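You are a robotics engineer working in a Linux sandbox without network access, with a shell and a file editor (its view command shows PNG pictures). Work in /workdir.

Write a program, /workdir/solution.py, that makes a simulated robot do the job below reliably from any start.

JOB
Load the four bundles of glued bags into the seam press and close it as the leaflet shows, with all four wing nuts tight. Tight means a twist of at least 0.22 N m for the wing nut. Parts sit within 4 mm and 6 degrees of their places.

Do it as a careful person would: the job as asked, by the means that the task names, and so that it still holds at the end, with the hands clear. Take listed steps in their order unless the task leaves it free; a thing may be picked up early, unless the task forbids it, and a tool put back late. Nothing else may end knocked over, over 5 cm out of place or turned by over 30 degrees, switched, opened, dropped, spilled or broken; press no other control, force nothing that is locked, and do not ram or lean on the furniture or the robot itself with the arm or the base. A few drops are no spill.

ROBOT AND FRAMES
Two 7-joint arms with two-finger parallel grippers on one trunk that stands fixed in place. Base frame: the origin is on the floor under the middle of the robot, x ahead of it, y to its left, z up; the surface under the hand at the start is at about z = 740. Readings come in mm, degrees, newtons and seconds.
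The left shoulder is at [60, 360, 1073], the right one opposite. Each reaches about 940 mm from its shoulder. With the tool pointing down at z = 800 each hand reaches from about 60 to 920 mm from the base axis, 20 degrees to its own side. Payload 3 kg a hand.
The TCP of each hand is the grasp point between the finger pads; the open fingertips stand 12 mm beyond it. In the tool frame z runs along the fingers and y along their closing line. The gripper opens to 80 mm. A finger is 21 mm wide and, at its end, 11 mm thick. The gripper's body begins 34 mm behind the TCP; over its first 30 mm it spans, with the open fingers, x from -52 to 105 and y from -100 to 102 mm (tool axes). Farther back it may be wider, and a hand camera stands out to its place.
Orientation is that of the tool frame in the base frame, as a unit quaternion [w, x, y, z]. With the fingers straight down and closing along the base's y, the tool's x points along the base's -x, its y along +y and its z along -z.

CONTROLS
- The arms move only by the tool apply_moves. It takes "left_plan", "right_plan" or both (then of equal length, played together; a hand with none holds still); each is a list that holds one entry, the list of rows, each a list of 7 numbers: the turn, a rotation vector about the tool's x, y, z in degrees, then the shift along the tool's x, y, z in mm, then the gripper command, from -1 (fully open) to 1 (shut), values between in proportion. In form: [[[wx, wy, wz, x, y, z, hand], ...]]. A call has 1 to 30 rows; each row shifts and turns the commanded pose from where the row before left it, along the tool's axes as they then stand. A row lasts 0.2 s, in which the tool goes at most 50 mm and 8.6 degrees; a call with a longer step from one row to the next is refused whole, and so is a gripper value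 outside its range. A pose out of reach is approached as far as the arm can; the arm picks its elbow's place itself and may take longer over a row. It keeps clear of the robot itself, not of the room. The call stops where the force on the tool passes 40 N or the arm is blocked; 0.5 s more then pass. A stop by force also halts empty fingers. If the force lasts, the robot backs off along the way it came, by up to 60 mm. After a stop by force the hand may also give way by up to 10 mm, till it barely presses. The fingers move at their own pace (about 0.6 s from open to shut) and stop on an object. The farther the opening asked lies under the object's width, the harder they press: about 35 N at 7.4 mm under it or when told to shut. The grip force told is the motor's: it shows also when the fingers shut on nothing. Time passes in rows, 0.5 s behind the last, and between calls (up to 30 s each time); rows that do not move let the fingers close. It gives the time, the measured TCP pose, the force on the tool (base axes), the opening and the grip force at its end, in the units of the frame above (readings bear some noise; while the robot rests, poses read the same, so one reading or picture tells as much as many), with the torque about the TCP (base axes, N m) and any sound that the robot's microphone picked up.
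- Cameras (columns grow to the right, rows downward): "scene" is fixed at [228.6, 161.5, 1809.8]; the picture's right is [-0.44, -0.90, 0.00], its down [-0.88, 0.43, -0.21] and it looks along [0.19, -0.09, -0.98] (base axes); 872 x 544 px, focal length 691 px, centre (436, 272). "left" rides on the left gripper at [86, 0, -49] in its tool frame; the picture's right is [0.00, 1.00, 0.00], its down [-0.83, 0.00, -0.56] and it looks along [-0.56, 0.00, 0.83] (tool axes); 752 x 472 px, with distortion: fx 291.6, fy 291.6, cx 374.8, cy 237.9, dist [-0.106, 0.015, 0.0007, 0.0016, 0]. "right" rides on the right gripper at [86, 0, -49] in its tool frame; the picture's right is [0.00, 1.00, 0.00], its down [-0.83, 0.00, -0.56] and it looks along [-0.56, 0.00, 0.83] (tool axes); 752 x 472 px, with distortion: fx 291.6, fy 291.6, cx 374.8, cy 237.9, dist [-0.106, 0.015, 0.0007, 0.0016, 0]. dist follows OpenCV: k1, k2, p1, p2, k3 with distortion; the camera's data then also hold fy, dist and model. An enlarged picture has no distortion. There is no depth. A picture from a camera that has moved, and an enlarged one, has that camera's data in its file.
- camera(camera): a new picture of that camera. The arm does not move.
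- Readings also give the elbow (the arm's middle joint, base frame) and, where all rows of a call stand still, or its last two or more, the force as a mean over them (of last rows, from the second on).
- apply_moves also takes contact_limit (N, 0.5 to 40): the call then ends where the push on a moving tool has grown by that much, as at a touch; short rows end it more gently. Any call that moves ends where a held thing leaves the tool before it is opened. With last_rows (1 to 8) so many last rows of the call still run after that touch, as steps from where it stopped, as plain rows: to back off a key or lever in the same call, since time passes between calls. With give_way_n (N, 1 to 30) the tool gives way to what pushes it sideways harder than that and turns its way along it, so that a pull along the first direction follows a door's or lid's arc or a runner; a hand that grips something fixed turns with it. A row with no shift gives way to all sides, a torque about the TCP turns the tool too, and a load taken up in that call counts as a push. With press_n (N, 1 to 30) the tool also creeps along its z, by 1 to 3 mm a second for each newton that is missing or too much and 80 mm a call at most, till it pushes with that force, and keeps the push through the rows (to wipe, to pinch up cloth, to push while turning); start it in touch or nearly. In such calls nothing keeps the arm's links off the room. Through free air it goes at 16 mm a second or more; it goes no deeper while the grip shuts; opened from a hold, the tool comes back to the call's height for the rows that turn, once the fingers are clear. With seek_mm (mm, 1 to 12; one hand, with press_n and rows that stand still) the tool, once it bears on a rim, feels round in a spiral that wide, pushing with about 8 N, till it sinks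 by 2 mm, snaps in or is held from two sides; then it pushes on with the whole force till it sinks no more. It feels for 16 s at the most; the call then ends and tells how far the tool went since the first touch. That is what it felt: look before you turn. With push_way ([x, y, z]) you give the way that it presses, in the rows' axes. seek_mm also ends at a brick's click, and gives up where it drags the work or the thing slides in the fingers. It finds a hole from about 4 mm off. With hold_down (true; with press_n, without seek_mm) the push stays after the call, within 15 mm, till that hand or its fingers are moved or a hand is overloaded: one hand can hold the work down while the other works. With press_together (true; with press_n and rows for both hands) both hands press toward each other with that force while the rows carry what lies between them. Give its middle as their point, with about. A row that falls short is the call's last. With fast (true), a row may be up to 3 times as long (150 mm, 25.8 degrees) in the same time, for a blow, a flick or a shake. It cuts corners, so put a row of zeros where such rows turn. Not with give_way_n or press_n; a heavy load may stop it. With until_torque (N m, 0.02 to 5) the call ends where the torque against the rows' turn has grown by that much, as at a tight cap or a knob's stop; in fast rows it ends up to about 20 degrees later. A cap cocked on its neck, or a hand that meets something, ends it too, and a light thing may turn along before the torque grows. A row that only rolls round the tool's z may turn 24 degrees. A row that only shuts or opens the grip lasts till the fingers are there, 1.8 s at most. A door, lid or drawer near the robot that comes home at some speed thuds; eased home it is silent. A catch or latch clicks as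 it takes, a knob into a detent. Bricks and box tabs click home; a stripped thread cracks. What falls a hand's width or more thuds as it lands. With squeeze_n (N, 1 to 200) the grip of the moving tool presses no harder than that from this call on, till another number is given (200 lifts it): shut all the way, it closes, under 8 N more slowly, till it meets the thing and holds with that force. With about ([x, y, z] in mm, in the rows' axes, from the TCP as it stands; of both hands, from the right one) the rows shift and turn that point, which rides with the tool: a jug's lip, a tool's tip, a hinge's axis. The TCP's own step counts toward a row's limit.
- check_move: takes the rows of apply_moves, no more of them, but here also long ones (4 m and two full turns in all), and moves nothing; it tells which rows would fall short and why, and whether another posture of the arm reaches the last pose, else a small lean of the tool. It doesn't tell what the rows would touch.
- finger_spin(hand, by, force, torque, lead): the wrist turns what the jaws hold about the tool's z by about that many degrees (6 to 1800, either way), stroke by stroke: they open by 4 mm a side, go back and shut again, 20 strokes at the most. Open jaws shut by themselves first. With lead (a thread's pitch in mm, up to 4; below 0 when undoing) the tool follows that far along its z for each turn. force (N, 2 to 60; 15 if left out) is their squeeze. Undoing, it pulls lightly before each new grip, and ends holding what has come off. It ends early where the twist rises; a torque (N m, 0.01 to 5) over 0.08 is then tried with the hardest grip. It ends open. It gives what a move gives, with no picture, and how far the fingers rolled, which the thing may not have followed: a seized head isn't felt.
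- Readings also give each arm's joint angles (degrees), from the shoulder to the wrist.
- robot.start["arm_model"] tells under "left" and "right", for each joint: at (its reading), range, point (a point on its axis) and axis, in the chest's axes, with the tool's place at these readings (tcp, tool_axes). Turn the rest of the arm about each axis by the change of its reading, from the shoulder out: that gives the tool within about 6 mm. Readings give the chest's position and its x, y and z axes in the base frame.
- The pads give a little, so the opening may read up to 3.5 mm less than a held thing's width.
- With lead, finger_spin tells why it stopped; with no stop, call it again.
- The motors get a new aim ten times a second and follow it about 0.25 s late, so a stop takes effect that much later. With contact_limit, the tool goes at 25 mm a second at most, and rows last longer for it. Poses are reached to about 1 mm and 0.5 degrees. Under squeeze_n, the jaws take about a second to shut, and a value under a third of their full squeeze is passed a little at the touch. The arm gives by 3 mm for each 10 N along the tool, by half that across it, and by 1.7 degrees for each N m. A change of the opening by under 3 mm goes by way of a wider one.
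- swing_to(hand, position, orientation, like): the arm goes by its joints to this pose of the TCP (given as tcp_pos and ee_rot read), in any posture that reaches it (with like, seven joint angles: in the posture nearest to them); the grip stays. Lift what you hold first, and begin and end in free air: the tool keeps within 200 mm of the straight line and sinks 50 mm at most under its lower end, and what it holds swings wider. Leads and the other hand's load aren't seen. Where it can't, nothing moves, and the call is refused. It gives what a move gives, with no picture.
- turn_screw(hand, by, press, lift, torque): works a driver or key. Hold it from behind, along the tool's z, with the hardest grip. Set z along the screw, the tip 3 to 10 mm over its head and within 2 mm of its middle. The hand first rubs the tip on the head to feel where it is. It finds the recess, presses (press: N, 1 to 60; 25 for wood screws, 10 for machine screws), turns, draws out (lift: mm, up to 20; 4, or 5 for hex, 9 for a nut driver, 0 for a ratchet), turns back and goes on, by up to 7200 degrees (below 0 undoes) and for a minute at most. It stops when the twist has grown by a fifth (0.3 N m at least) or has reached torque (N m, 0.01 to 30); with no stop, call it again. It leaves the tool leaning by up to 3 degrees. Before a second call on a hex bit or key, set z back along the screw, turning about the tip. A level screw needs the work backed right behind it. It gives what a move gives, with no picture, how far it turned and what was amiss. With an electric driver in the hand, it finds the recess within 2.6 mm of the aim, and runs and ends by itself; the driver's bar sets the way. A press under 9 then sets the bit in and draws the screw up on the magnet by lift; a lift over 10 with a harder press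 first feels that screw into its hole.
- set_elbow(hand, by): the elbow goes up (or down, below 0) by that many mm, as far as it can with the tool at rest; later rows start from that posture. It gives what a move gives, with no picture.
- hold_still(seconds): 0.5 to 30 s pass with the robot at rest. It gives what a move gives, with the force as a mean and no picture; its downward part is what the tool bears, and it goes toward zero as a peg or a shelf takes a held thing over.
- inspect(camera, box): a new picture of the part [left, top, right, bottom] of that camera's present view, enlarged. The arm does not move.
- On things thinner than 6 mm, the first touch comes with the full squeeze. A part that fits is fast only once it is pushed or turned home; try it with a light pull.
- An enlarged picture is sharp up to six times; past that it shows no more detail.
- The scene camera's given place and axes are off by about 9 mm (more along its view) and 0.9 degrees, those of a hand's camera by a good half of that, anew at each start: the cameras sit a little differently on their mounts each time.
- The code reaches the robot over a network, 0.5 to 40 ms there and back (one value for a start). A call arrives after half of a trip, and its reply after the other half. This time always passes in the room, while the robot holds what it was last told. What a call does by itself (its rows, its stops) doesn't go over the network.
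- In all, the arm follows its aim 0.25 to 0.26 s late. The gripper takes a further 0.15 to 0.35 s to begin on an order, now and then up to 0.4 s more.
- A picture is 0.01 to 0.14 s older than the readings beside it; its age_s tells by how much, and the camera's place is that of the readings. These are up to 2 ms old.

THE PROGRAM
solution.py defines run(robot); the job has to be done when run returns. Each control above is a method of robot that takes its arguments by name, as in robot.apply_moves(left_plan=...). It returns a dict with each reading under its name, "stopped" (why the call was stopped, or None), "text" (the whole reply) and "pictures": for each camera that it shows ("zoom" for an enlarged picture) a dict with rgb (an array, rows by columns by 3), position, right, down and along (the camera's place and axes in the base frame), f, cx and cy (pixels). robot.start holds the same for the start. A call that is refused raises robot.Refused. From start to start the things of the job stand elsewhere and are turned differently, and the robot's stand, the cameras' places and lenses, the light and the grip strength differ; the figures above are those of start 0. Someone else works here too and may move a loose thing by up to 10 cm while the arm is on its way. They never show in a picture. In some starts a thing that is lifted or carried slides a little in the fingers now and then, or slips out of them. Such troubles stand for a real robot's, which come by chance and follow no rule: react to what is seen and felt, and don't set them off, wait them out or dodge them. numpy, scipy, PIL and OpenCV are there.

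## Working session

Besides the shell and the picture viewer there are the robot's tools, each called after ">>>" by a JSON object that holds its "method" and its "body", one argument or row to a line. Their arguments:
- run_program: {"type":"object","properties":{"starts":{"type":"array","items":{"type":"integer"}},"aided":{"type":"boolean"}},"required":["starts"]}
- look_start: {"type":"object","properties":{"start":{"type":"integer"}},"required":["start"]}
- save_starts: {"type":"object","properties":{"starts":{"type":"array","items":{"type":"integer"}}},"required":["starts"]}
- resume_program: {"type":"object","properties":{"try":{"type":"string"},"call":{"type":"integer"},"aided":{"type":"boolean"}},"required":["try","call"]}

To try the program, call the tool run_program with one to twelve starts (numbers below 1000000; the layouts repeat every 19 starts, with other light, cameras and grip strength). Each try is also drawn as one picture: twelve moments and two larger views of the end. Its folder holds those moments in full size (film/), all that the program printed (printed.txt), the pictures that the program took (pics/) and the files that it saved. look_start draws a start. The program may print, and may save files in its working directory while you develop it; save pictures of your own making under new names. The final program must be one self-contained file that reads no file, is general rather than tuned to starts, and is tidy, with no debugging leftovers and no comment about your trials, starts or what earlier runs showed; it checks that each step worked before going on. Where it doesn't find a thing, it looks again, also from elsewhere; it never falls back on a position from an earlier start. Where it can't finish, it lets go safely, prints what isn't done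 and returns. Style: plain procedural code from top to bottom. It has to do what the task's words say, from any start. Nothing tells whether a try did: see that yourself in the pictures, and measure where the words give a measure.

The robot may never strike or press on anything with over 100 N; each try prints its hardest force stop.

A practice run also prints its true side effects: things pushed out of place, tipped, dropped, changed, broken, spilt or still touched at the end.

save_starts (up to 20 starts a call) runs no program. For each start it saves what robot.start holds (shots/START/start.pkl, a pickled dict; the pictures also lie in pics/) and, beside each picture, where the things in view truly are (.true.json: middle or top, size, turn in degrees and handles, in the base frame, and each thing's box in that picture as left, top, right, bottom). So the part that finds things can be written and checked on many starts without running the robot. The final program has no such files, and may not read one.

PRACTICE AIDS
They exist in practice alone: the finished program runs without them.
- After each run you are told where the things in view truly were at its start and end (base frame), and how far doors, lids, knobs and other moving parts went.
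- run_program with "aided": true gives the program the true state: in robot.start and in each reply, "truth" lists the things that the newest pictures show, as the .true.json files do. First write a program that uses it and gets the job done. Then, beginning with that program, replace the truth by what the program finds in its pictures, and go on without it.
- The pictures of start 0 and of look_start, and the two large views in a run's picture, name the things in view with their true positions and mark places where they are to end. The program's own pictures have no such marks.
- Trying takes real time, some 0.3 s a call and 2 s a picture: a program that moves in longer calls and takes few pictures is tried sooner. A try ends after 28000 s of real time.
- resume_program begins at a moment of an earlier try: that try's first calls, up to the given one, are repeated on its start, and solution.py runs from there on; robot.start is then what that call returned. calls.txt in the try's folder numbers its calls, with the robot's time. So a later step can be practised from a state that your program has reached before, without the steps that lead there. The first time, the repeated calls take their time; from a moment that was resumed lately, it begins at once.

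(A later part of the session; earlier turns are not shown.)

>>> {"method": "run_program", "body": {
  "starts": [90,91,92,93,94,95,96,97,98,99,100,101]
}}

```text
start 90: the program ran to its end; ended at 1931 s after 975 calls; force stops 0; side effects: none; picture: runs/051_start90/film.png
truly, at the start (base frame, mm): press bed middle [383.0, 40.0, 794.0], turned -90.0 degrees; glued sleeve bundle middle [313.0, -238.0, 749.0], turned -91.0 degrees; glued sleeve bundle middle [397.0, -254.0, 749.0], turned -87.0 degrees; thin middle board middle [370.0, 314.0, 748.0], turned -86.0 degrees; glued sleeve bundle middle [497.0, -358.0, 749.0], turned -109.0 degrees; glued sleeve bundle middle [642.0, -317.0, 749.0], turned -111.0 degrees; green top board middle [617.0, 415.0, 756.0], turned 95.0 degrees; clamp bar middle [514.0, 17.0, 746.0], turned 11.0 degrees; clamp bar middle [599.0, 28.0, 746.0], turned -23.0 degrees; thick washer middle [550.0, -136.0, 744.0], turned -40.0 degrees; thick washer middle [270.0, 107.0, 744.0], turned -149.0 degrees; thick washer middle [275.0, -128.0, 744.0], turned -119.0 degrees; thick washer middle [453.0, -129.0, 744.0], turned -81.0 degrees; wing nut middle [617.0, 178.0, 751.0], turned -52.0 degrees; wing nut middle [553.0, 193.0, 751.0], turned -25.0 degrees; wing nut middle [679.0, 35.0, 751.0], turned -125.0 degrees
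truly, at the end (base frame, mm): press bed middle [380.0, 42.0, 794.0], turned -93.0 degrees; thin middle board middle [380.0, 42.0, 790.0], turned -92.0 degrees; green top board middle [380.0, 43.0, 821.0], turned 87.0 degrees; clamp bar middle [376.0, -57.0, 823.0], turned -93.0 degrees; clamp bar middle [385.0, 142.0, 823.0], turned 87.0 degrees; thick washer middle [319.0, -55.0, 834.0], turned -38.0 degrees; thick washer middle [329.0, 144.0, 834.0], turned -154.0 degrees; thick washer middle [431.0, -60.0, 834.0], turned -121.0 degrees; thick washer middle [440.0, 139.0, 834.0], turned -82.0 degrees; wing nut middle [431.0, -61.0, 849.0], turned -16.0 degrees; wing nut middle [328.0, 144.0, 850.0], turned 114.0 degrees; wing nut middle [319.0, -56.0, 849.0], turned -25.0 degrees; wing nut middle [440.0, 139.0, 850.0], turned 150.0 degrees
The bundle is not where it was seen; looking again.
real 2704 MB 239 cpu 96
The press is loaded and closed, and all four wing nuts are tight.

start 91: the program ran to its end; ended at 1892 s after 933 calls; force stops 0; side effects: none; picture: runs/051_start91/film.png
truly, at the start (base frame, mm): press bed middle [371.0, 55.0, 794.0], turned -92.0 degrees; glued sleeve bundle middle [336.0, -234.0, 749.0], turned -88.0 degrees; glued sleeve bundle middle [410.0, -235.0, 749.0], turned -90.0 degrees; thin middle board middle [361.0, 378.0, 748.0], turned -92.0 degrees; glued sleeve bundle middle [484.0, -268.0, 749.0], turned -91.0 degrees; glued sleeve bundle middle [636.0, -310.0, 749.0], turned -144.0 degrees; green top board middle [540.0, 321.0, 756.0], turned -90.0 degrees; clamp bar middle [520.0, -50.0, 746.0], turned -175.0 degrees; clamp bar middle [584.0, 25.0, 746.0], turned 7.0 degrees; thick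 washer middle [632.0, 90.0, 744.0], turned -93.0 degrees; thick washer middle [536.0, 135.0, 744.0], turned 18.0 degrees; thick washer middle [328.0, -122.0, 744.0], turned -100.0 degrees; thick washer middle [416.0, -124.0, 744.0], turned -68.0 degrees; wing nut middle [667.0, 153.0, 751.0], turned -90.0 degrees; wing nut middle [648.0, -84.0, 751.0], turned 54.0 degrees; wing nut middle [656.0, -202.0, 751.0], turned 145.0 degrees
truly, at the end (base frame, mm): press bed middle [368.0, 54.0, 794.0], turned -93.0 degrees; thin middle board middle [368.0, 55.0, 790.0], turned -93.0 degrees; green top board middle [368.0, 55.0, 821.0], turned -93.0 degrees; clamp bar middle [363.0, -45.0, 823.0], turned 87.0 degrees; clamp bar middle [374.0, 155.0, 823.0], turned 87.0 degrees; thick washer middle [307.0, -42.0, 834.0], turned -105.0 degrees; thick washer middle [317.0, 157.0, 834.0], turned 8.0 degrees; thick washer middle [429.0, 151.0, 834.0], turned -107.0 degrees; thick washer middle [418.0, -48.0, 833.0], turned -71.0 degrees; wing nut middle [418.0, -49.0, 849.0], turned 139.0 degrees; wing nut middle [306.0, -43.0, 850.0], turned 53.0 degrees; wing nut middle [429.0, 151.0, 849.0], turned -112.0 degrees; wing nut middle [317.0, 157.0, 850.0], turned -51.0 degrees
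real 2608 MB 241 cpu 82
The press is loaded and closed, and all four wing nuts are tight.

start 92: the program ran to its end; ended at 1864 s after 923 calls; force stops 0; side effects: none; picture: runs/051_start92/film.png
truly, at the start (base frame, mm): press bed middle [375.0, 17.0, 794.0], turned -92.0 degrees; glued sleeve bundle middle [332.0, -309.0, 749.0], turned 93.0 degrees; glued sleeve bundle middle [438.0, -315.0, 749.0], turned -91.0 degrees; thin middle board middle [369.0, 315.0, 748.0], turned -88.0 degrees; glued sleeve bundle middle [514.0, -361.0, 749.0], turned 92.0 degrees; glued sleeve bundle middle [661.0, -381.0, 749.0], turned -142.0 degrees; green top board middle [569.0, 312.0, 756.0], turned -84.0 degrees; clamp bar middle [493.0, 75.0, 746.0], turned 179.0 degrees; clamp bar middle [564.0, 39.0, 746.0], turned -3.0 degrees; thick washer middle [621.0, 109.0, 744.0], turned -11.0 degrees; thick washer middle [655.0, 64.0, 744.0], turned -173.0 degrees; thick washer middle [429.0, -152.0, 744.0], turned -100.0 degrees; thick washer middle [506.0, -88.0, 744.0], turned 47.0 degrees; wing nut middle [601.0, 161.0, 751.0], turned -4.0 degrees; wing nut middle [584.0, -115.0, 751.0], turned -48.0 degrees; wing nut middle [523.0, -220.0, 751.0], turned 28.0 degrees
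truly, at the end (base frame, mm): press bed middle [373.0, 18.0, 794.0], turned -92.0 degrees; thin middle board middle [373.0, 18.0, 790.0], turned -92.0 degrees; green top board middle [373.0, 19.0, 821.0], turned -92.0 degrees; clamp bar middle [370.0, -81.0, 823.0], turned 89.0 degrees; clamp bar middle [377.0, 119.0, 823.0], turned 88.0 degrees; thick washer middle [321.0, 120.0, 834.0], turned -21.0 degrees; thick washer middle [314.0, -79.0, 834.0], turned 170.0 degrees; thick washer middle [426.0, -82.0, 834.0], turned -102.0 degrees; thick washer middle [433.0, 117.0, 834.0], turned 32.0 degrees; wing nut middle [426.0, -83.0, 849.0], turned -28.0 degrees; wing nut middle [314.0, -80.0, 850.0], turned 1.0 degrees; wing nut middle [320.0, 120.0, 850.0], turned 129.0 degrees; wing nut middle [432.0, 117.0, 849.0], turned 163.0 degrees
The washer is not where it was seen; looking again.
real 2567 MB 238 cpu 98
The press is loaded and closed, and all four wing nuts are tight.

start 93: the program ran to its end; ended at 1871 s after 908 calls; force stops 0; side effects: none; picture: runs/051_start93/film.png
truly, at the start (base frame, mm): press bed middle [299.0, -2.0, 794.0], turned -90.0 degrees; glued sleeve bundle middle [258.0, -321.0, 749.0], turned -94.0 degrees; glued sleeve bundle middle [344.0, -336.0, 749.0], turned -86.0 degrees; thin middle board middle [316.0, 286.0, 748.0], turned -91.0 degrees; glued sleeve bundle middle [435.0, -248.0, 749.0], turned -94.0 degrees; glued sleeve bundle middle [531.0, -290.0, 749.0], turned -98.0 degrees; green top board middle [495.0, 283.0, 756.0], turned -90.0 degrees; clamp bar middle [464.0, -42.0, 746.0], turned 1.0 degrees; clamp bar middle [411.0, -25.0, 746.0], turned 1.0 degrees; thick washer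 middle [549.0, 66.0, 744.0], turned 55.0 degrees; thick washer middle [434.0, 115.0, 744.0], turned -129.0 degrees; thick washer middle [570.0, -405.0, 744.0], turned 170.0 degrees; thick washer middle [627.0, -228.0, 744.0], turned 152.0 degrees; wing nut middle [538.0, 17.0, 751.0], turned 13.0 degrees; wing nut middle [569.0, 121.0, 751.0], turned 21.0 degrees; wing nut middle [539.0, -44.0, 751.0], turned -62.0 degrees
truly, at the end (base frame, mm): press bed middle [298.0, -6.0, 794.0], turned -93.0 degrees; thin middle board middle [299.0, -6.0, 790.0], turned -93.0 degrees; green top board middle [299.0, -4.0, 821.0], turned -93.0 degrees; clamp bar middle [304.0, 93.0, 823.0], turned 87.0 degrees; clamp bar middle [294.0, -105.0, 823.0], turned -93.0 degrees; thick washer middle [360.0, 92.0, 834.0], turned 73.0 degrees; thick washer middle [238.0, -102.0, 834.0], turned -129.0 degrees; thick washer middle [349.0, -108.0, 834.0], turned 167.0 degrees; thick washer middle [248.0, 97.0, 834.0], turned 126.0 degrees; wing nut middle [247.0, 97.0, 850.0], turned -137.0 degrees; wing nut middle [237.0, -103.0, 849.0], turned -146.0 degrees; wing nut middle [349.0, -109.0, 849.0], turned 8.0 degrees; wing nut middle [359.0, 91.0, 849.0], turned 46.0 degrees
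real 2611 MB 240 cpu 85
The press is loaded and closed, and all four wing nuts are tight.

start 94: the program ran to its end; ended at 1778 s after 879 calls; force stops 0; side effects: none; picture: runs/051_start94/film.png
truly, at the start (base frame, mm): press bed middle [371.0, -27.0, 794.0], turned 103.0 degrees; glued sleeve bundle middle [324.0, -269.0, 749.0], turned -95.0 degrees; glued sleeve bundle middle [421.0, -394.0, 749.0], turned -91.0 degrees; thin middle board middle [370.0, 287.0, 748.0], turned -87.0 degrees; glued sleeve bundle middle [507.0, -276.0, 749.0], turned -93.0 degrees; glued sleeve bundle middle [584.0, -285.0, 749.0], turned -90.0 degrees; green top board middle [554.0, 294.0, 756.0], turned -85.0 degrees; clamp bar middle [517.0, -6.0, 746.0], turned 173.0 degrees; clamp bar middle [574.0, -31.0, 746.0], turned -6.0 degrees; thick washer middle [517.0, 135.0, 744.0], turned -100.0 degrees; thick washer middle [664.0, -72.0, 744.0], turned -74.0 degrees; thick washer middle [567.0, -152.0, 744.0], turned 72.0 degrees; thick washer middle [526.0, -145.0, 744.0], turned 180.0 degrees; wing nut middle [637.0, 99.0, 751.0], turned 142.0 degrees; wing nut middle [371.0, 138.0, 751.0], turned 8.0 degrees; wing nut middle [567.0, 124.0, 751.0], turned -54.0 degrees
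truly, at the end (base frame, mm): press bed middle [367.0, -24.0, 794.0], turned 102.0 degrees; thin middle board middle [367.0, -24.0, 790.0], turned -77.0 degrees; green top board middle [367.0, -24.0, 822.0], turned -77.0 degrees; clamp bar middle [346.0, 74.0, 824.0], turned -77.0 degrees; clamp bar middle [389.0, -122.0, 824.0], turned -78.0 degrees; thick washer middle [334.0, -133.0, 834.0], turned -95.0 degrees; thick washer middle [401.0, 86.0, 834.0], turned -40.0 degrees; thick washer middle [292.0, 62.0, 834.0], turned 75.0 degrees; thick washer middle [444.0, -109.0, 834.0], turned -179.0 degrees; wing nut middle [334.0, -133.0, 850.0], turned -142.0 degrees; wing nut middle [401.0, 86.0, 850.0], turned -94.0 degrees; wing nut middle [443.0, -110.0, 850.0], turned 45.0 degrees; wing nut middle [292.0, 62.0, 850.0], turned -110.0 degrees
real 2337 MB 239 cpu 83
The press is loaded and closed, and all four wing nuts are tight.

start 95: the program ran to its end; ended at 1372 s after 887 calls; force stops 0; side effects: none; picture: runs/051_start95/film.png
truly, at the start (base frame, mm): press bed middle [400.0, 74.0, 794.0], turned -89.0 degrees; glued sleeve bundle middle [327.0, -224.0, 749.0], turned 99.0 degrees; glued sleeve bundle middle [410.0, -185.0, 749.0], turned -90.0 degrees; thin middle board middle [352.0, 367.0, 748.0], turned -91.0 degrees; glued sleeve bundle middle [482.0, -154.0, 749.0], turned -90.0 degrees; glued sleeve bundle middle [576.0, -181.0, 749.0], turned -90.0 degrees; green top board middle [562.0, 428.0, 756.0], turned -98.0 degrees; clamp bar middle [513.0, 90.0, 746.0], turned 0.0 degrees; clamp bar middle [586.0, -10.0, 746.0], turned 21.0 degrees; thick washer middle [655.0, 36.0, 744.0], turned -62.0 degrees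; thick washer middle [630.0, 179.0, 744.0], turned -171.0 degrees; thick washer middle [289.0, -89.0, 744.0], turned -67.0 degrees; thick washer middle [662.0, 231.0, 744.0], turned 87.0 degrees; wing nut middle [531.0, 228.0, 751.0], turned 117.0 degrees; wing nut middle [572.0, 157.0, 751.0], turned 147.0 degrees; wing nut middle [269.0, 88.0, 751.0], turned 80.0 degrees
truly, at the end (base frame, mm): press bed middle [397.0, 74.0, 794.0], turned -91.0 degrees; thin middle board middle [397.0, 75.0, 790.0], turned -91.0 degrees; green top board middle [398.0, 74.0, 822.0], turned -91.0 degrees; clamp bar middle [399.0, 174.0, 824.0], turned 89.0 degrees; clamp bar middle [395.0, -26.0, 824.0], turned 89.0 degrees; thick washer middle [454.0, 174.0, 834.0], turned -69.0 degrees; thick washer middle [451.0, -26.0, 834.0], turned 175.0 degrees; thick washer middle [340.0, -24.0, 834.0], turned -83.0 degrees; thick washer middle [343.0, 175.0, 834.0], turned 67.0 degrees; wing nut middle [451.0, -26.0, 850.0], turned 130.0 degrees; wing nut middle [339.0, -25.0, 850.0], turned 26.0 degrees; wing nut middle [299.0, 22.0, 751.0], turned 76.0 degrees; wing nut middle [342.0, 175.0, 850.0], turned -142.0 degrees
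The wing nut is not where it was seen; looking again.
real 1859 MB 239 cpu 114
Not done: 1 x wing nut to put in, 4 x wing nut to tighten.

start 96: the program ran to its end; ended at 1816 s after 892 calls; force stops 0; side effects: none; picture: runs/051_start96/film.png
truly, at the start (base frame, mm): press bed middle [396.0, 135.0, 794.0], turned 91.0 degrees; glued sleeve bundle middle [315.0, -221.0, 749.0], turned -95.0 degrees; glued sleeve bundle middle [406.0, -205.0, 749.0], turned -88.0 degrees; thin middle board middle [342.0, 435.0, 748.0], turned -96.0 degrees; glued sleeve bundle middle [495.0, -222.0, 749.0], turned -82.0 degrees; glued sleeve bundle middle [597.0, -249.0, 749.0], turned 98.0 degrees; green top board middle [532.0, 479.0, 756.0], turned -96.0 degrees; clamp bar middle [521.0, 96.0, 746.0], turned 3.0 degrees; clamp bar middle [602.0, -27.0, 746.0], turned 23.0 degrees; thick washer middle [567.0, 150.0, 744.0], turned -84.0 degrees; thick washer middle [656.0, 310.0, 744.0], turned -162.0 degrees; thick washer middle [522.0, -72.0, 744.0], turned -158.0 degrees; thick washer middle [663.0, 203.0, 744.0], turned 26.0 degrees; wing nut middle [603.0, 206.0, 751.0], turned 166.0 degrees; wing nut middle [718.0, -197.0, 751.0], turned 59.0 degrees; wing nut middle [585.0, 105.0, 751.0], turned 2.0 degrees
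truly, at the end (base frame, mm): press bed middle [390.0, 136.0, 794.0], turned 91.0 degrees; thin middle board middle [390.0, 137.0, 790.0], turned -89.0 degrees; green top board middle [391.0, 136.0, 821.0], turned -89.0 degrees; clamp bar middle [393.0, 37.0, 823.0], turned 91.0 degrees; clamp bar middle [388.0, 237.0, 823.0], turned 91.0 degrees; thick washer middle [333.0, 235.0, 834.0], turned -91.0 degrees; thick washer middle [337.0, 35.0, 833.0], turned -162.0 degrees; thick washer middle [449.0, 38.0, 833.0], turned -155.0 degrees; thick washer middle [445.0, 237.0, 834.0], turned 16.0 degrees; wing nut middle [449.0, 37.0, 849.0], turned 119.0 degrees; wing nut middle [332.0, 235.0, 850.0], turned -138.0 degrees; wing nut middle [444.0, 237.0, 849.0], turned -100.0 degrees; wing nut middle [337.0, 35.0, 849.0], turned -48.0 degrees
real 2571 MB 240 cpu 83
The press is loaded and closed, and all four wing nuts are tight.

start 97: the program ran to its end; ended at 2228 s after 1054 calls; force stops 0; side effects: none; picture: runs/051_start97/film.png
truly, at the start (base frame, mm): press bed middle [328.0, 54.0, 794.0], turned -90.0 degrees; glued sleeve bundle middle [284.0, -248.0, 749.0], turned -93.0 degrees; glued sleeve bundle middle [360.0, -235.0, 749.0], turned -90.0 degrees; thin middle board middle [332.0, 327.0, 748.0], turned -95.0 degrees; glued sleeve bundle middle [482.0, -237.0, 749.0], turned -64.0 degrees; glued sleeve bundle middle [591.0, -284.0, 749.0], turned -89.0 degrees; green top board middle [519.0, 373.0, 756.0], turned 89.0 degrees; clamp bar middle [451.0, 39.0, 746.0], turned 3.0 degrees; clamp bar middle [561.0, 23.0, 746.0], turned -10.0 degrees; thick washer middle [216.0, 158.0, 744.0], turned -106.0 degrees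; thick washer middle [607.0, 132.0, 744.0], turned -56.0 degrees; thick washer middle [317.0, -127.0, 744.0], turned 11.0 degrees; thick washer middle [377.0, -116.0, 744.0], turned 3.0 degrees; wing nut middle [502.0, 87.0, 751.0], turned 88.0 degrees; wing nut middle [582.0, -165.0, 751.0], turned -38.0 degrees; wing nut middle [465.0, 190.0, 751.0], turned 37.0 degrees
truly, at the end (base frame, mm): press bed middle [327.0, 52.0, 794.0], turned -91.0 degrees; thin middle board middle [328.0, 52.0, 790.0], turned -91.0 degrees; green top board middle [328.0, 53.0, 822.0], turned 89.0 degrees; clamp bar middle [326.0, -47.0, 824.0], turned -91.0 degrees; clamp bar middle [330.0, 153.0, 824.0], turned 89.0 degrees; thick washer middle [270.0, -46.0, 834.0], turned -116.0 degrees; thick washer middle [381.0, -48.0, 834.0], turned -84.0 degrees; thick washer middle [385.0, 151.0, 834.0], turned 9.0 degrees; thick washer middle [274.0, 154.0, 834.0], turned -1.0 degrees; wing nut middle [273.0, 154.0, 850.0], turned 133.0 degrees; wing nut middle [381.0, -49.0, 850.0], turned 165.0 degrees; wing nut middle [269.0, -46.0, 850.0], turned 173.0 degrees; wing nut middle [385.0, 151.0, 850.0], turned -60.0 degrees
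The bundle slipped out of the fingers; looking again.
The wing nut slipped out of the fingers; looking again.
real 2960 MB 239 cpu 107
The press is loaded and closed, and all four wing nuts are tight.

start 98: the program ran to its end; ended at 1767 s after 899 calls; force stops 0; side effects: none; picture: runs/051_start98/film.png
truly, at the start (base frame, mm): press bed middle [380.0, -28.0, 794.0], turned -88.0 degrees; glued sleeve bundle middle [312.0, -281.0, 749.0], turned 100.0 degrees; glued sleeve bundle middle [409.0, -350.0, 749.0], turned 91.0 degrees; thin middle board middle [357.0, 266.0, 748.0], turned -95.0 degrees; glued sleeve bundle middle [502.0, -273.0, 749.0], turned -97.0 degrees; glued sleeve bundle middle [623.0, -283.0, 749.0], turned -92.0 degrees; green top board middle [540.0, 314.0, 756.0], turned -92.0 degrees; clamp bar middle [500.0, 36.0, 746.0], turned -5.0 degrees; clamp bar middle [562.0, -18.0, 746.0], turned 8.0 degrees; thick washer middle [266.0, -42.0, 744.0], turned 87.0 degrees; thick washer middle [677.0, 150.0, 744.0], turned 160.0 degrees; thick washer middle [660.0, 85.0, 744.0], turned 136.0 degrees; thick washer middle [614.0, -90.0, 744.0], turned 104.0 degrees; wing nut middle [576.0, 121.0, 751.0], turned -20.0 degrees; wing nut middle [515.0, 152.0, 751.0], turned -46.0 degrees; wing nut middle [585.0, -155.0, 751.0], turned 101.0 degrees
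truly, at the end (base frame, mm): press bed middle [375.0, -26.0, 794.0], turned -89.0 degrees; thin middle board middle [376.0, -27.0, 790.0], turned -89.0 degrees; green top board middle [376.0, -26.0, 822.0], turned -89.0 degrees; clamp bar middle [378.0, -126.0, 824.0], turned -89.0 degrees; clamp bar middle [373.0, 74.0, 824.0], turned -89.0 degrees; thick washer middle [318.0, 73.0, 834.0], turned 124.0 degrees; thick washer middle [322.0, -127.0, 834.0], turned 130.0 degrees; thick washer middle [429.0, 75.0, 834.0], turned 127.0 degrees; thick washer middle [434.0, -124.0, 834.0], turned 91.0 degrees; wing nut middle [317.0, 73.0, 850.0], turned 18.0 degrees; wing nut middle [321.0, -127.0, 850.0], turned 42.0 degrees; wing nut middle [433.0, -125.0, 850.0], turned -15.0 degrees; wing nut middle [429.0, 75.0, 850.0], turned 115.0 degrees
The washer slipped out of the fingers; looking again.
real 2348 MB 240 cpu 88
The press is loaded and closed, and all four wing nuts are tight.

start 99: the program ran to its end; ended at 2019 s after 1048 calls; force stops 0; side effects: none; picture: runs/051_start99/film.png
truly, at the start (base frame, mm): press bed middle [383.0, -10.0, 794.0], turned -90.0 degrees; glued sleeve bundle middle [304.0, -358.0, 749.0], turned -98.0 degrees; glued sleeve bundle middle [419.0, -329.0, 749.0], turned -96.0 degrees; thin middle board middle [371.0, 311.0, 748.0], turned -79.0 degrees; glued sleeve bundle middle [510.0, -278.0, 749.0], turned -88.0 degrees; glued sleeve bundle middle [603.0, -297.0, 749.0], turned -90.0 degrees; green top board middle [657.0, 359.0, 756.0], turned -38.0 degrees; clamp bar middle [522.0, 85.0, 746.0], turned -3.0 degrees; clamp bar middle [568.0, -10.0, 746.0], turned 0.0 degrees; thick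 washer middle [636.0, 11.0, 744.0], turned 175.0 degrees; thick washer middle [267.0, -28.0, 744.0], turned -52.0 degrees; thick washer middle [643.0, -30.0, 744.0], turned 83.0 degrees; thick washer middle [571.0, 164.0, 744.0], turned -147.0 degrees; wing nut middle [503.0, -77.0, 751.0], turned 109.0 degrees; wing nut middle [635.0, 73.0, 751.0], turned 177.0 degrees; wing nut middle [617.0, -166.0, 751.0], turned -104.0 degrees
truly, at the end (base frame, mm): press bed middle [381.0, -8.0, 794.0], turned -90.0 degrees; thin middle board middle [382.0, -9.0, 790.0], turned -90.0 degrees; green top board middle [381.0, -9.0, 822.0], turned -90.0 degrees; clamp bar middle [381.0, -108.0, 824.0], turned -90.0 degrees; clamp bar middle [382.0, 91.0, 824.0], turned 90.0 degrees; thick washer middle [326.0, 91.0, 834.0], turned 155.0 degrees; thick washer middle [436.0, 91.0, 834.0], turned -104.0 degrees; thick washer middle [325.0, -108.0, 834.0], turned 85.0 degrees; thick washer middle [437.0, -108.0, 834.0], turned -145.0 degrees; wing nut middle [436.0, -109.0, 850.0], turned -18.0 degrees; wing nut middle [325.0, 92.0, 850.0], turned -60.0 degrees; wing nut middle [324.0, -108.0, 850.0], turned 83.0 degrees; wing nut middle [437.0, 91.0, 850.0], turned -150.0 degrees
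The wing nut slipped out of the fingers; looking again.
The wing nut slipped out of the fingers; looking again.
The wing nut slipped out of the fingers; looking again.
The wing nut slipped out of the fingers; looking again.
real 2636 MB 240 cpu 144
The press is loaded and closed, and all four wing nuts are tight.

start 100: the program ran to its end; ended at 1743 s after 876 calls; force stops 0; side effects: none; picture: runs/051_start100/film.png
truly, at the start (base frame, mm): press bed middle [330.0, 4.0, 794.0], turned -89.0 degrees; glued sleeve bundle middle [286.0, -386.0, 749.0], turned -90.0 degrees; glued sleeve bundle middle [363.0, -311.0, 749.0], turned -88.0 degrees; thin middle board middle [300.0, 285.0, 748.0], turned -87.0 degrees; glued sleeve bundle middle [453.0, -281.0, 749.0], turned -88.0 degrees; glued sleeve bundle middle [529.0, -282.0, 749.0], turned -91.0 degrees; green top board middle [493.0, 295.0, 756.0], turned -92.0 degrees; clamp bar middle [495.0, 62.0, 746.0], turned 25.0 degrees; clamp bar middle [530.0, -131.0, 746.0], turned -77.0 degrees; thick washer middle [217.0, 17.0, 744.0], turned 13.0 degrees; thick washer middle [489.0, -41.0, 744.0], turned -96.0 degrees; thick washer middle [670.0, -288.0, 744.0], turned 137.0 degrees; thick washer middle [593.0, -302.0, 744.0], turned -75.0 degrees; wing nut middle [568.0, 15.0, 751.0], turned -109.0 degrees; wing nut middle [586.0, 111.0, 751.0], turned 52.0 degrees; wing nut middle [605.0, 268.0, 751.0], turned -81.0 degrees
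truly, at the end (base frame, mm): press bed middle [324.0, 5.0, 794.0], turned -91.0 degrees; thin middle board middle [324.0, 5.0, 790.0], turned -90.0 degrees; green top board middle [324.0, 5.0, 822.0], turned -91.0 degrees; clamp bar middle [324.0, -95.0, 824.0], turned -91.0 degrees; clamp bar middle [326.0, 105.0, 824.0], turned -91.0 degrees; thick washer middle [381.0, 104.0, 834.0], turned 53.0 degrees; thick washer middle [267.0, -94.0, 834.0], turned -93.0 degrees; thick washer middle [379.0, -95.0, 834.0], turned 140.0 degrees; thick washer middle [270.0, 106.0, 834.0], turned -70.0 degrees; wing nut middle [269.0, 105.0, 850.0], turned 12.0 degrees; wing nut middle [379.0, -96.0, 850.0], turned 59.0 degrees; wing nut middle [267.0, -95.0, 850.0], turned -40.0 degrees; wing nut middle [381.0, 104.0, 850.0], turned -61.0 degrees
real 2257 MB 240 cpu 82
The press is loaded and closed, and all four wing nuts are tight.

start 101: the program ran to its end; ended at 1895 s after 975 calls; force stops 0; side effects: none; picture: runs/051_start101/film.png
truly, at the start (base frame, mm): press bed middle [386.0, -1.0, 794.0], turned -82.0 degrees; glued sleeve bundle middle [312.0, -284.0, 749.0], turned -78.0 degrees; glued sleeve bundle middle [414.0, -403.0, 749.0], turned -98.0 degrees; thin middle board middle [365.0, 311.0, 748.0], turned -90.0 degrees; glued sleeve bundle middle [511.0, -312.0, 749.0], turned 92.0 degrees; glued sleeve bundle middle [584.0, -285.0, 749.0], turned -90.0 degrees; green top board middle [537.0, 310.0, 756.0], turned -90.0 degrees; clamp bar middle [514.0, -31.0, 746.0], turned -1.0 degrees; clamp bar middle [563.0, -58.0, 746.0], turned 177.0 degrees; thick washer middle [540.0, 142.0, 744.0], turned 159.0 degrees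; thick washer middle [692.0, 207.0, 744.0], turned 149.0 degrees; thick washer middle [520.0, -196.0, 744.0], turned -33.0 degrees; thick washer middle [573.0, -174.0, 744.0], turned -13.0 degrees; wing nut middle [655.0, -78.0, 751.0], turned -70.0 degrees; wing nut middle [630.0, 141.0, 751.0], turned -17.0 degrees; wing nut middle [625.0, 39.0, 751.0], turned -78.0 degrees
truly, at the end (base frame, mm): press bed middle [382.0, -5.0, 794.0], turned -81.0 degrees; thin middle board middle [383.0, -6.0, 790.0], turned -80.0 degrees; green top board middle [384.0, -5.0, 821.0], turned -81.0 degrees; clamp bar middle [367.0, 94.0, 823.0], turned -81.0 degrees; clamp bar middle [399.0, -103.0, 823.0], turned 99.0 degrees; thick washer middle [344.0, -112.0, 834.0], turned 169.0 degrees; thick washer middle [312.0, 84.0, 834.0], turned 163.0 degrees; thick washer middle [454.0, -94.0, 834.0], turned -32.0 degrees; thick washer middle [422.0, 102.0, 834.0], turned -29.0 degrees; wing nut middle [311.0, 84.0, 850.0], turned 129.0 degrees; wing nut middle [422.0, 102.0, 849.0], turned -44.0 degrees; wing nut middle [343.0, -113.0, 849.0], turned -74.0 degrees; wing nut middle [454.0, -95.0, 849.0], turned -17.0 degrees
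The middle board is not where it was seen; looking again.
The washer slipped out of the fingers; looking again.
The wing nut slipped out of the fingers; looking again.
real 2615 MB 238 cpu 110
The press is loaded and closed, and all four wing nuts are tight.
```

```bash
cd /workdir/dev; cat pr.sh; bash pr.sh 051_start95 170 | grep -n -v -E "^ +(fit|press|pull|left|hop|stroke|in hand|opening|spot|cal|stud|gap)" | cut -c1-170 | head -120
```

```text
cat /workdir/runs/$1*/log.txt | grep -v "stopped in row.*touch'" | sed 's/apply_moves//; s/; the commanded pose is now.*//; s/stopped in row \([0-9]*\) (.* hand):/r\1/; s/the [a-z]* tool went since the first touch//; s/it sank and bears again, or is held from two sides/sank/; s/the torque grew by the amount asked/torque/; s/  */ /g' | cut -c1-${2:-140}
1:[7 12s] spot bed [0.94] [399.35 63.33 745.4 ] 0.94
2:[10 15s] cal [ 2.27 -2.81 -1.91 0.19 0.45 -0.17] 0.98
3:[13 19s] cal [ 3.14 2.3 -1.15 0.48 0.41 -0.47] 0.96
4:[16 23s] cal [10.66 7.7 -1.51 0.85 -0.31 -0.49] 0.94
5:[19 26s] cal [18.92 2.79 -1.71 0.19 -0.64 -0.35] 0.98
6:[22 31s] cal [ 6.47 5.14 -1.73 0.57 -0.29 -0.08] 0.96
7:[22 31s] mount left [ 4.76 -3.89 3.56 -0.27 0.39 0.47 400.83 73.64 739.45 91.11] 0.9
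8:[27 41s] cal [-1.7 -1. 3.45 -0.29 0.2 -0.02] 0.98
9:[30 45s] cal [-1.26 1.51 2.61 -0.4 0.16 -0.21] 0.94
10:[33 48s] cal [ 0.08 1.06 3.67 -0.21 -0.43 -0.19] 0.97
11:[36 52s] cal [ 1.6 0.68 3.52 0.21 -0.44 -0.14] 0.96
12:[39 56s] cal [ 0.56 -0.03 4.09 -0.23 -0.3 -0.12] 0.99
13:[39 56s] mount right [ -0.35 0.49 3.3 0.39 0.1 0.26 399.27 74.32 739.2 90.78] 0.48
14:[45 66s] press left [ 0.01 -0.07 0.37 0.06 0.08 0.27] 0.89
15:[48 66s] spot leaflet [1.0] [696.38 104.12 741.33] 59.87
16:[49 66s] spot top board [0.99] [560.8 427.36 742.3 ] 0.35
17:[50 66s] spot middle board [0.99] [350.67 367.2 738.33] 0.26
18:[51 66s] spot clamp bar [1.0] [512.58 90.39 738.7 ] 0.08
19:[52 66s] spot clamp bar [1.0] [585.99 -9.5 738.68] 0.06
20:[53 66s] spot bundle [1.0] [ 481.62 -153.91 739.5 ] 0.14
21:[54 66s] spot bundle [0.99] [ 575.23 -181.06 739.21] 0.03
22:[55 66s] spot bundle [0.3] [551.34 92.64 740.54] 0.16
23:[56 66s] spot wing nut [0.95, 0.32] [ 678.52 -150.57 740.37] 0.34
24:[57 66s] spot wing nut [0.95, 0.36] [269. 89.17 740.16] 1.29
25:[58 66s] spot wing nut [0.8, 0.4] [571.88 158.06 740.18] 0.64
26:[59 66s] spot wing nut [0.75, 0.3] [530.57 228.54 739.98] 0.38
27:[60 66s] spot washer [0.97, 0.08] [288.65 -88.64 739.59] 0.39
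28:[61 66s] spot washer [0.98] [654.76 37.18 739.62] 0.44
29:[62 66s] spot washer [0.98, 0.05] [629.88 179.36 739.3 ] 0.08
30:[63 66s] spot washer [0.98, 0.1] [661.69 231.88 739.57] 0.08
31:[63 66s] survey left {'bundle': 4} 0
32:[69 79s] spot bundle [1.0] [ 482.45 -153.34 738.31] 0.29
33:[70 79s] spot bundle [1.0] [ 410.23 -183.57 738.22] 0.1
34:[71 79s] spot bundle [1.0] [ 575.87 -180.64 738.19] 0.16
35:[72 79s] spot bundle [1.0] [ 327.39 -222.11 738.03] 0.16
36:[72 79s] survey right {} 0
37:[72 79s] STEP 0
38:[72 79s] SHIFT to [604. 99.89 759.5 ] 0.0 part lean 0.0
39:[72 79s] FETCH clamp bar left [514.36 90.13 738.59] rel [-24. 0. 19.5] -12.36 0.0 open 27.5 cost 9.84
40:[78 92s] press left [-0.71 -0.53 -0.2 -0.09 0. 0.21] 0.96
41:[78 92s] fit left clamp bar [-0.04 0.06 0.08 -0. 0.01 0.28] 0.99
42:[78 92s] fit left clamp bar [-0.14 0.84 -0.14 -0. 0.03 0.28] 1.0
43:[78 92s] gap 3.5
44:[80 97s] fit left clamp bar [-0.98 -1.2 0.32 0. 0.01 -0.01] 0.97
45:[82 101s] opening 23.3 [-1. 0.5 3. -0.01 0.14 -0.02]
46:[87 115s] left 8.6
47:[90 119s] SHIFT to [ 660. -160. 755.92] 12.0 part lean 0.0
48:[90 119s] FETCH wing nut right [ 678.73 -151.98 740.33] rel [ 0. 0. 15.92] -60.72 12.0 open 24.33 cost 3.81
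49:[98 133s] fit right wing nut [ 0.24 -0.31 -0.04 -0.02 -0.02 0.83] 0.91
50:[98 133s] gap 7.84
51:[100 138s] fit right wing nut [-1.24 -1.09 -0.88 -0.02 -0.01 -0.18] 0.98
52:[102 143s] opening 15.0 [-0.8 -0.1 0.5 0. -0.01 0. ]
53:[107 156s] left 4.4
54:[110 160s] SHIFT to [480. 260. 754.] 0.0 part lean 0.0
55:[110 160s] FETCH wing nut left [270.75 89.36 739.89] rel [ 0. 0. 14.] -4.17 0.0 open 26.6 cost 1.78
56:[117 172s] press left [ 0.02 -1.05 -0.09 -0.07 0.06 -0.32] 0.95
57:[118 172s] fit left wing nut [-0.87 0.59 0.88 -0.04 -0.03 0.74] 0.84
58:[118 172s] gap 10.0
59:[120 177s] fit left wing nut [-0.14 -0.09 0.03 0. -0. 0. ] 0.0
60:The wing nut is not where it was seen; looking again.
61:[127 186s] press left [-1.67 0.97 0.46 0.09 0.16 0.21] 0.87
62:[130 186s] spot wing nut [0.0] [270. 88.63 740.77] 0.0
63:[131 186s] spot bundle [1.0] [ 482.76 -156.11 739.8 ] 0.15
64:[132 186s] spot bundle [1.0] [ 410.72 -186.95 739.76] 0.16
65:[133 186s] spot bundle [0.99] [ 576.42 -182.97 739.6 ] 0.12
66:[134 186s] spot bundle [1.0] [ 328.29 -226.18 739.83] 0.13
67:[135 186s] spot wing nut [0.95, 0.21] [299.53 19.66 740.14] 0.71
68:[135 186s] survey left {} 0
69:[140 193s] survey right {} 0
70:[140 193s] SHIFT to [540. -40. 754.] 0.0 part lean 0.0
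71:[140 193s] FETCH washer left [288.98 -88.9 740.58] rel [ 0. 0. 14.] -47.82 0.0 open 32.0 cost 0.04
72:[146 207s] press left [ 1.89 0.32 0.04 0.04 -0.01 0.13] 0.86
73:[146 207s] fit left bundle [-1.17 -1.12 -0.12 -0.01 -0.02 0.27] 1.0
74:[147 207s] fit left washer [-0.14 0.86 -0.76 -0.06 0.06 0. ] 0.98
75:[147 207s] gap 10.0
76:[149 212s] fit left washer [-0.13 -0.54 -0.76 -0.01 0.01 0. ] 0.98
77:[151 217s] opening 20.9 [ 0.2 -0.7 0.2 -0.02 0.03 0.02]
78:[155 228s] left 5.0
79:[158 232s] FETCH bundle left [ 574.66 -180.99 739.34] rel [38. -0. 24.] -0.3 0.0 open 65 cost 0.61
80:[163 241s] fit left wing nut [-0.5 0.04 -0.16 0. -0. -0.01] 0.96
81:[163 241s] fit left bundle [-1.37 -0.59 -0.71 -0. -0.03 0.2 ] 1.0
82:[163 241s] fit left bundle [-1.07 -1.11 -0.5 0. -0.01 0.24] 1.0
83:[163 241s] gap 11.42
84:[165 246s] fit left bundle [ 0.19 -1.27 0.18 0. 0.01 -0.01] 0.99
85:[167 251s] opening 54.0 [-0.4 -0.9 -0.2 0. -0.03 0.04]
86:[171 260s] in hand [ 0.23 -0.67 0.5 0.1 0.21 -0.17] 0.92
87:[171 260s] fit left bed [ 1.26 -0.97 0.92 0.03 -0.02 -0.08] 0.92
88:[174 265s] left 3.89
89:[179 271s] fit left bed [ 0.34 0.42 -0.36 0.02 -0.05 -0.09] 0.95
90:[179 271s] fit left bundle [ 0.85 0.31 -0.63 0.13 -0.09 0.15] 0.95
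91:[179 271s] STEP 1
92:[179 271s] FETCH bundle left [ 328.13 -224.2 739.67] rel [38. -0. 24.] 28.24 0.0 open 65 cost 0.67
93:[186 281s] fit left bundle [-0.2 -0.35 -1.08 -0. -0.05 0.01] 1.0
94:[186 281s] fit left bundle [ 0.55 0.72 -1.11 0. -0.03 -0.19] 1.0
95:[186 281s] gap 12.5
96:[188 287s] fit left bundle [ 0.09 -0.74 0.58 0. 0.02 0.03] 1.0
97:[190 292s] opening 54.0 [ 0. 0.6 -0.1 0.04 -0.01 0.05]
98:[194 300s] in hand [-0.86 -0.59 -0.45 -0.01 0.06 -0.22] 0.95
99:[194 300s] fit left bed [-0.73 -0.52 -0.09 0.04 -0. 0.18] 0.83
100:[197 306s] left 3.35
101:[202 312s] fit left bed [ 0.71 1.18 -0.88 0.06 -0.01 -0.21] 0.94
102:[202 312s] fit left bundle [ 1.45 0.45 -0.96 0.04 -0.1 0.14] 0.96
103:[202 312s] STEP 2
104:[202 312s] FETCH middle board right [350.94 366.18 738.72] rel [-15. 0. 19.5] -23.79 0.0 open 26 cost 2.55
105:[209 324s] fit right middle board [-0.38 -0.6 -0.27 0.02 0.07 -0.26] 0.98
106:[209 324s] gap 31.2
107:[211 330s] fit right middle board [1.21 0.37 0.82 0.03 0.03 0.03] 0.89
108:[213 334s] opening 15.3 [-0.5 0.3 0.4 0.12 0.12 0.06]
109:[215 337s] press left [-1.24 -0.79 -0.32 0.02 -0.02 0.22] 0.92
110:[217 341s] in hand [-0.33 0.16 0.03 0.05 -0.08 -0.05] 0.9
111:[219 342s] fit left middle board [-2.43 -1.32 -0.5 -0.15 -0.12 0.3 ] 0.97
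112:[221 347s] hop [0. 0.] False -6.5 [-0.5 0.1 -1.3 0.02 0.01 0.01]
113:[223 353s] left 4.86
114:[228 359s] fit right middle board [-1.05 -1.39 -1.81 -0.41 -0.01 -0.53] 0.99
115:[228 359s] press right [-1.41 -0.39 -0.97 -0.01 0.01 -0.12] 0.96
116:[228 359s] STEP 3
117:[228 359s] FETCH bundle right [ 409.7 -184.65 738.76] rel [-8. 0. 24.] 19.36 0.0 open 60.1 cost 3.61
118:[235 370s] fit right bundle [ 1.33 0.8 0.32 -0.01 -0. -0.42] 0.99
119:[235 370s] fit right bundle [ 0.39 0.74 0.34 -0. 0.03 -0.27] 1.0
120:[235 370s] gap 4.85
```

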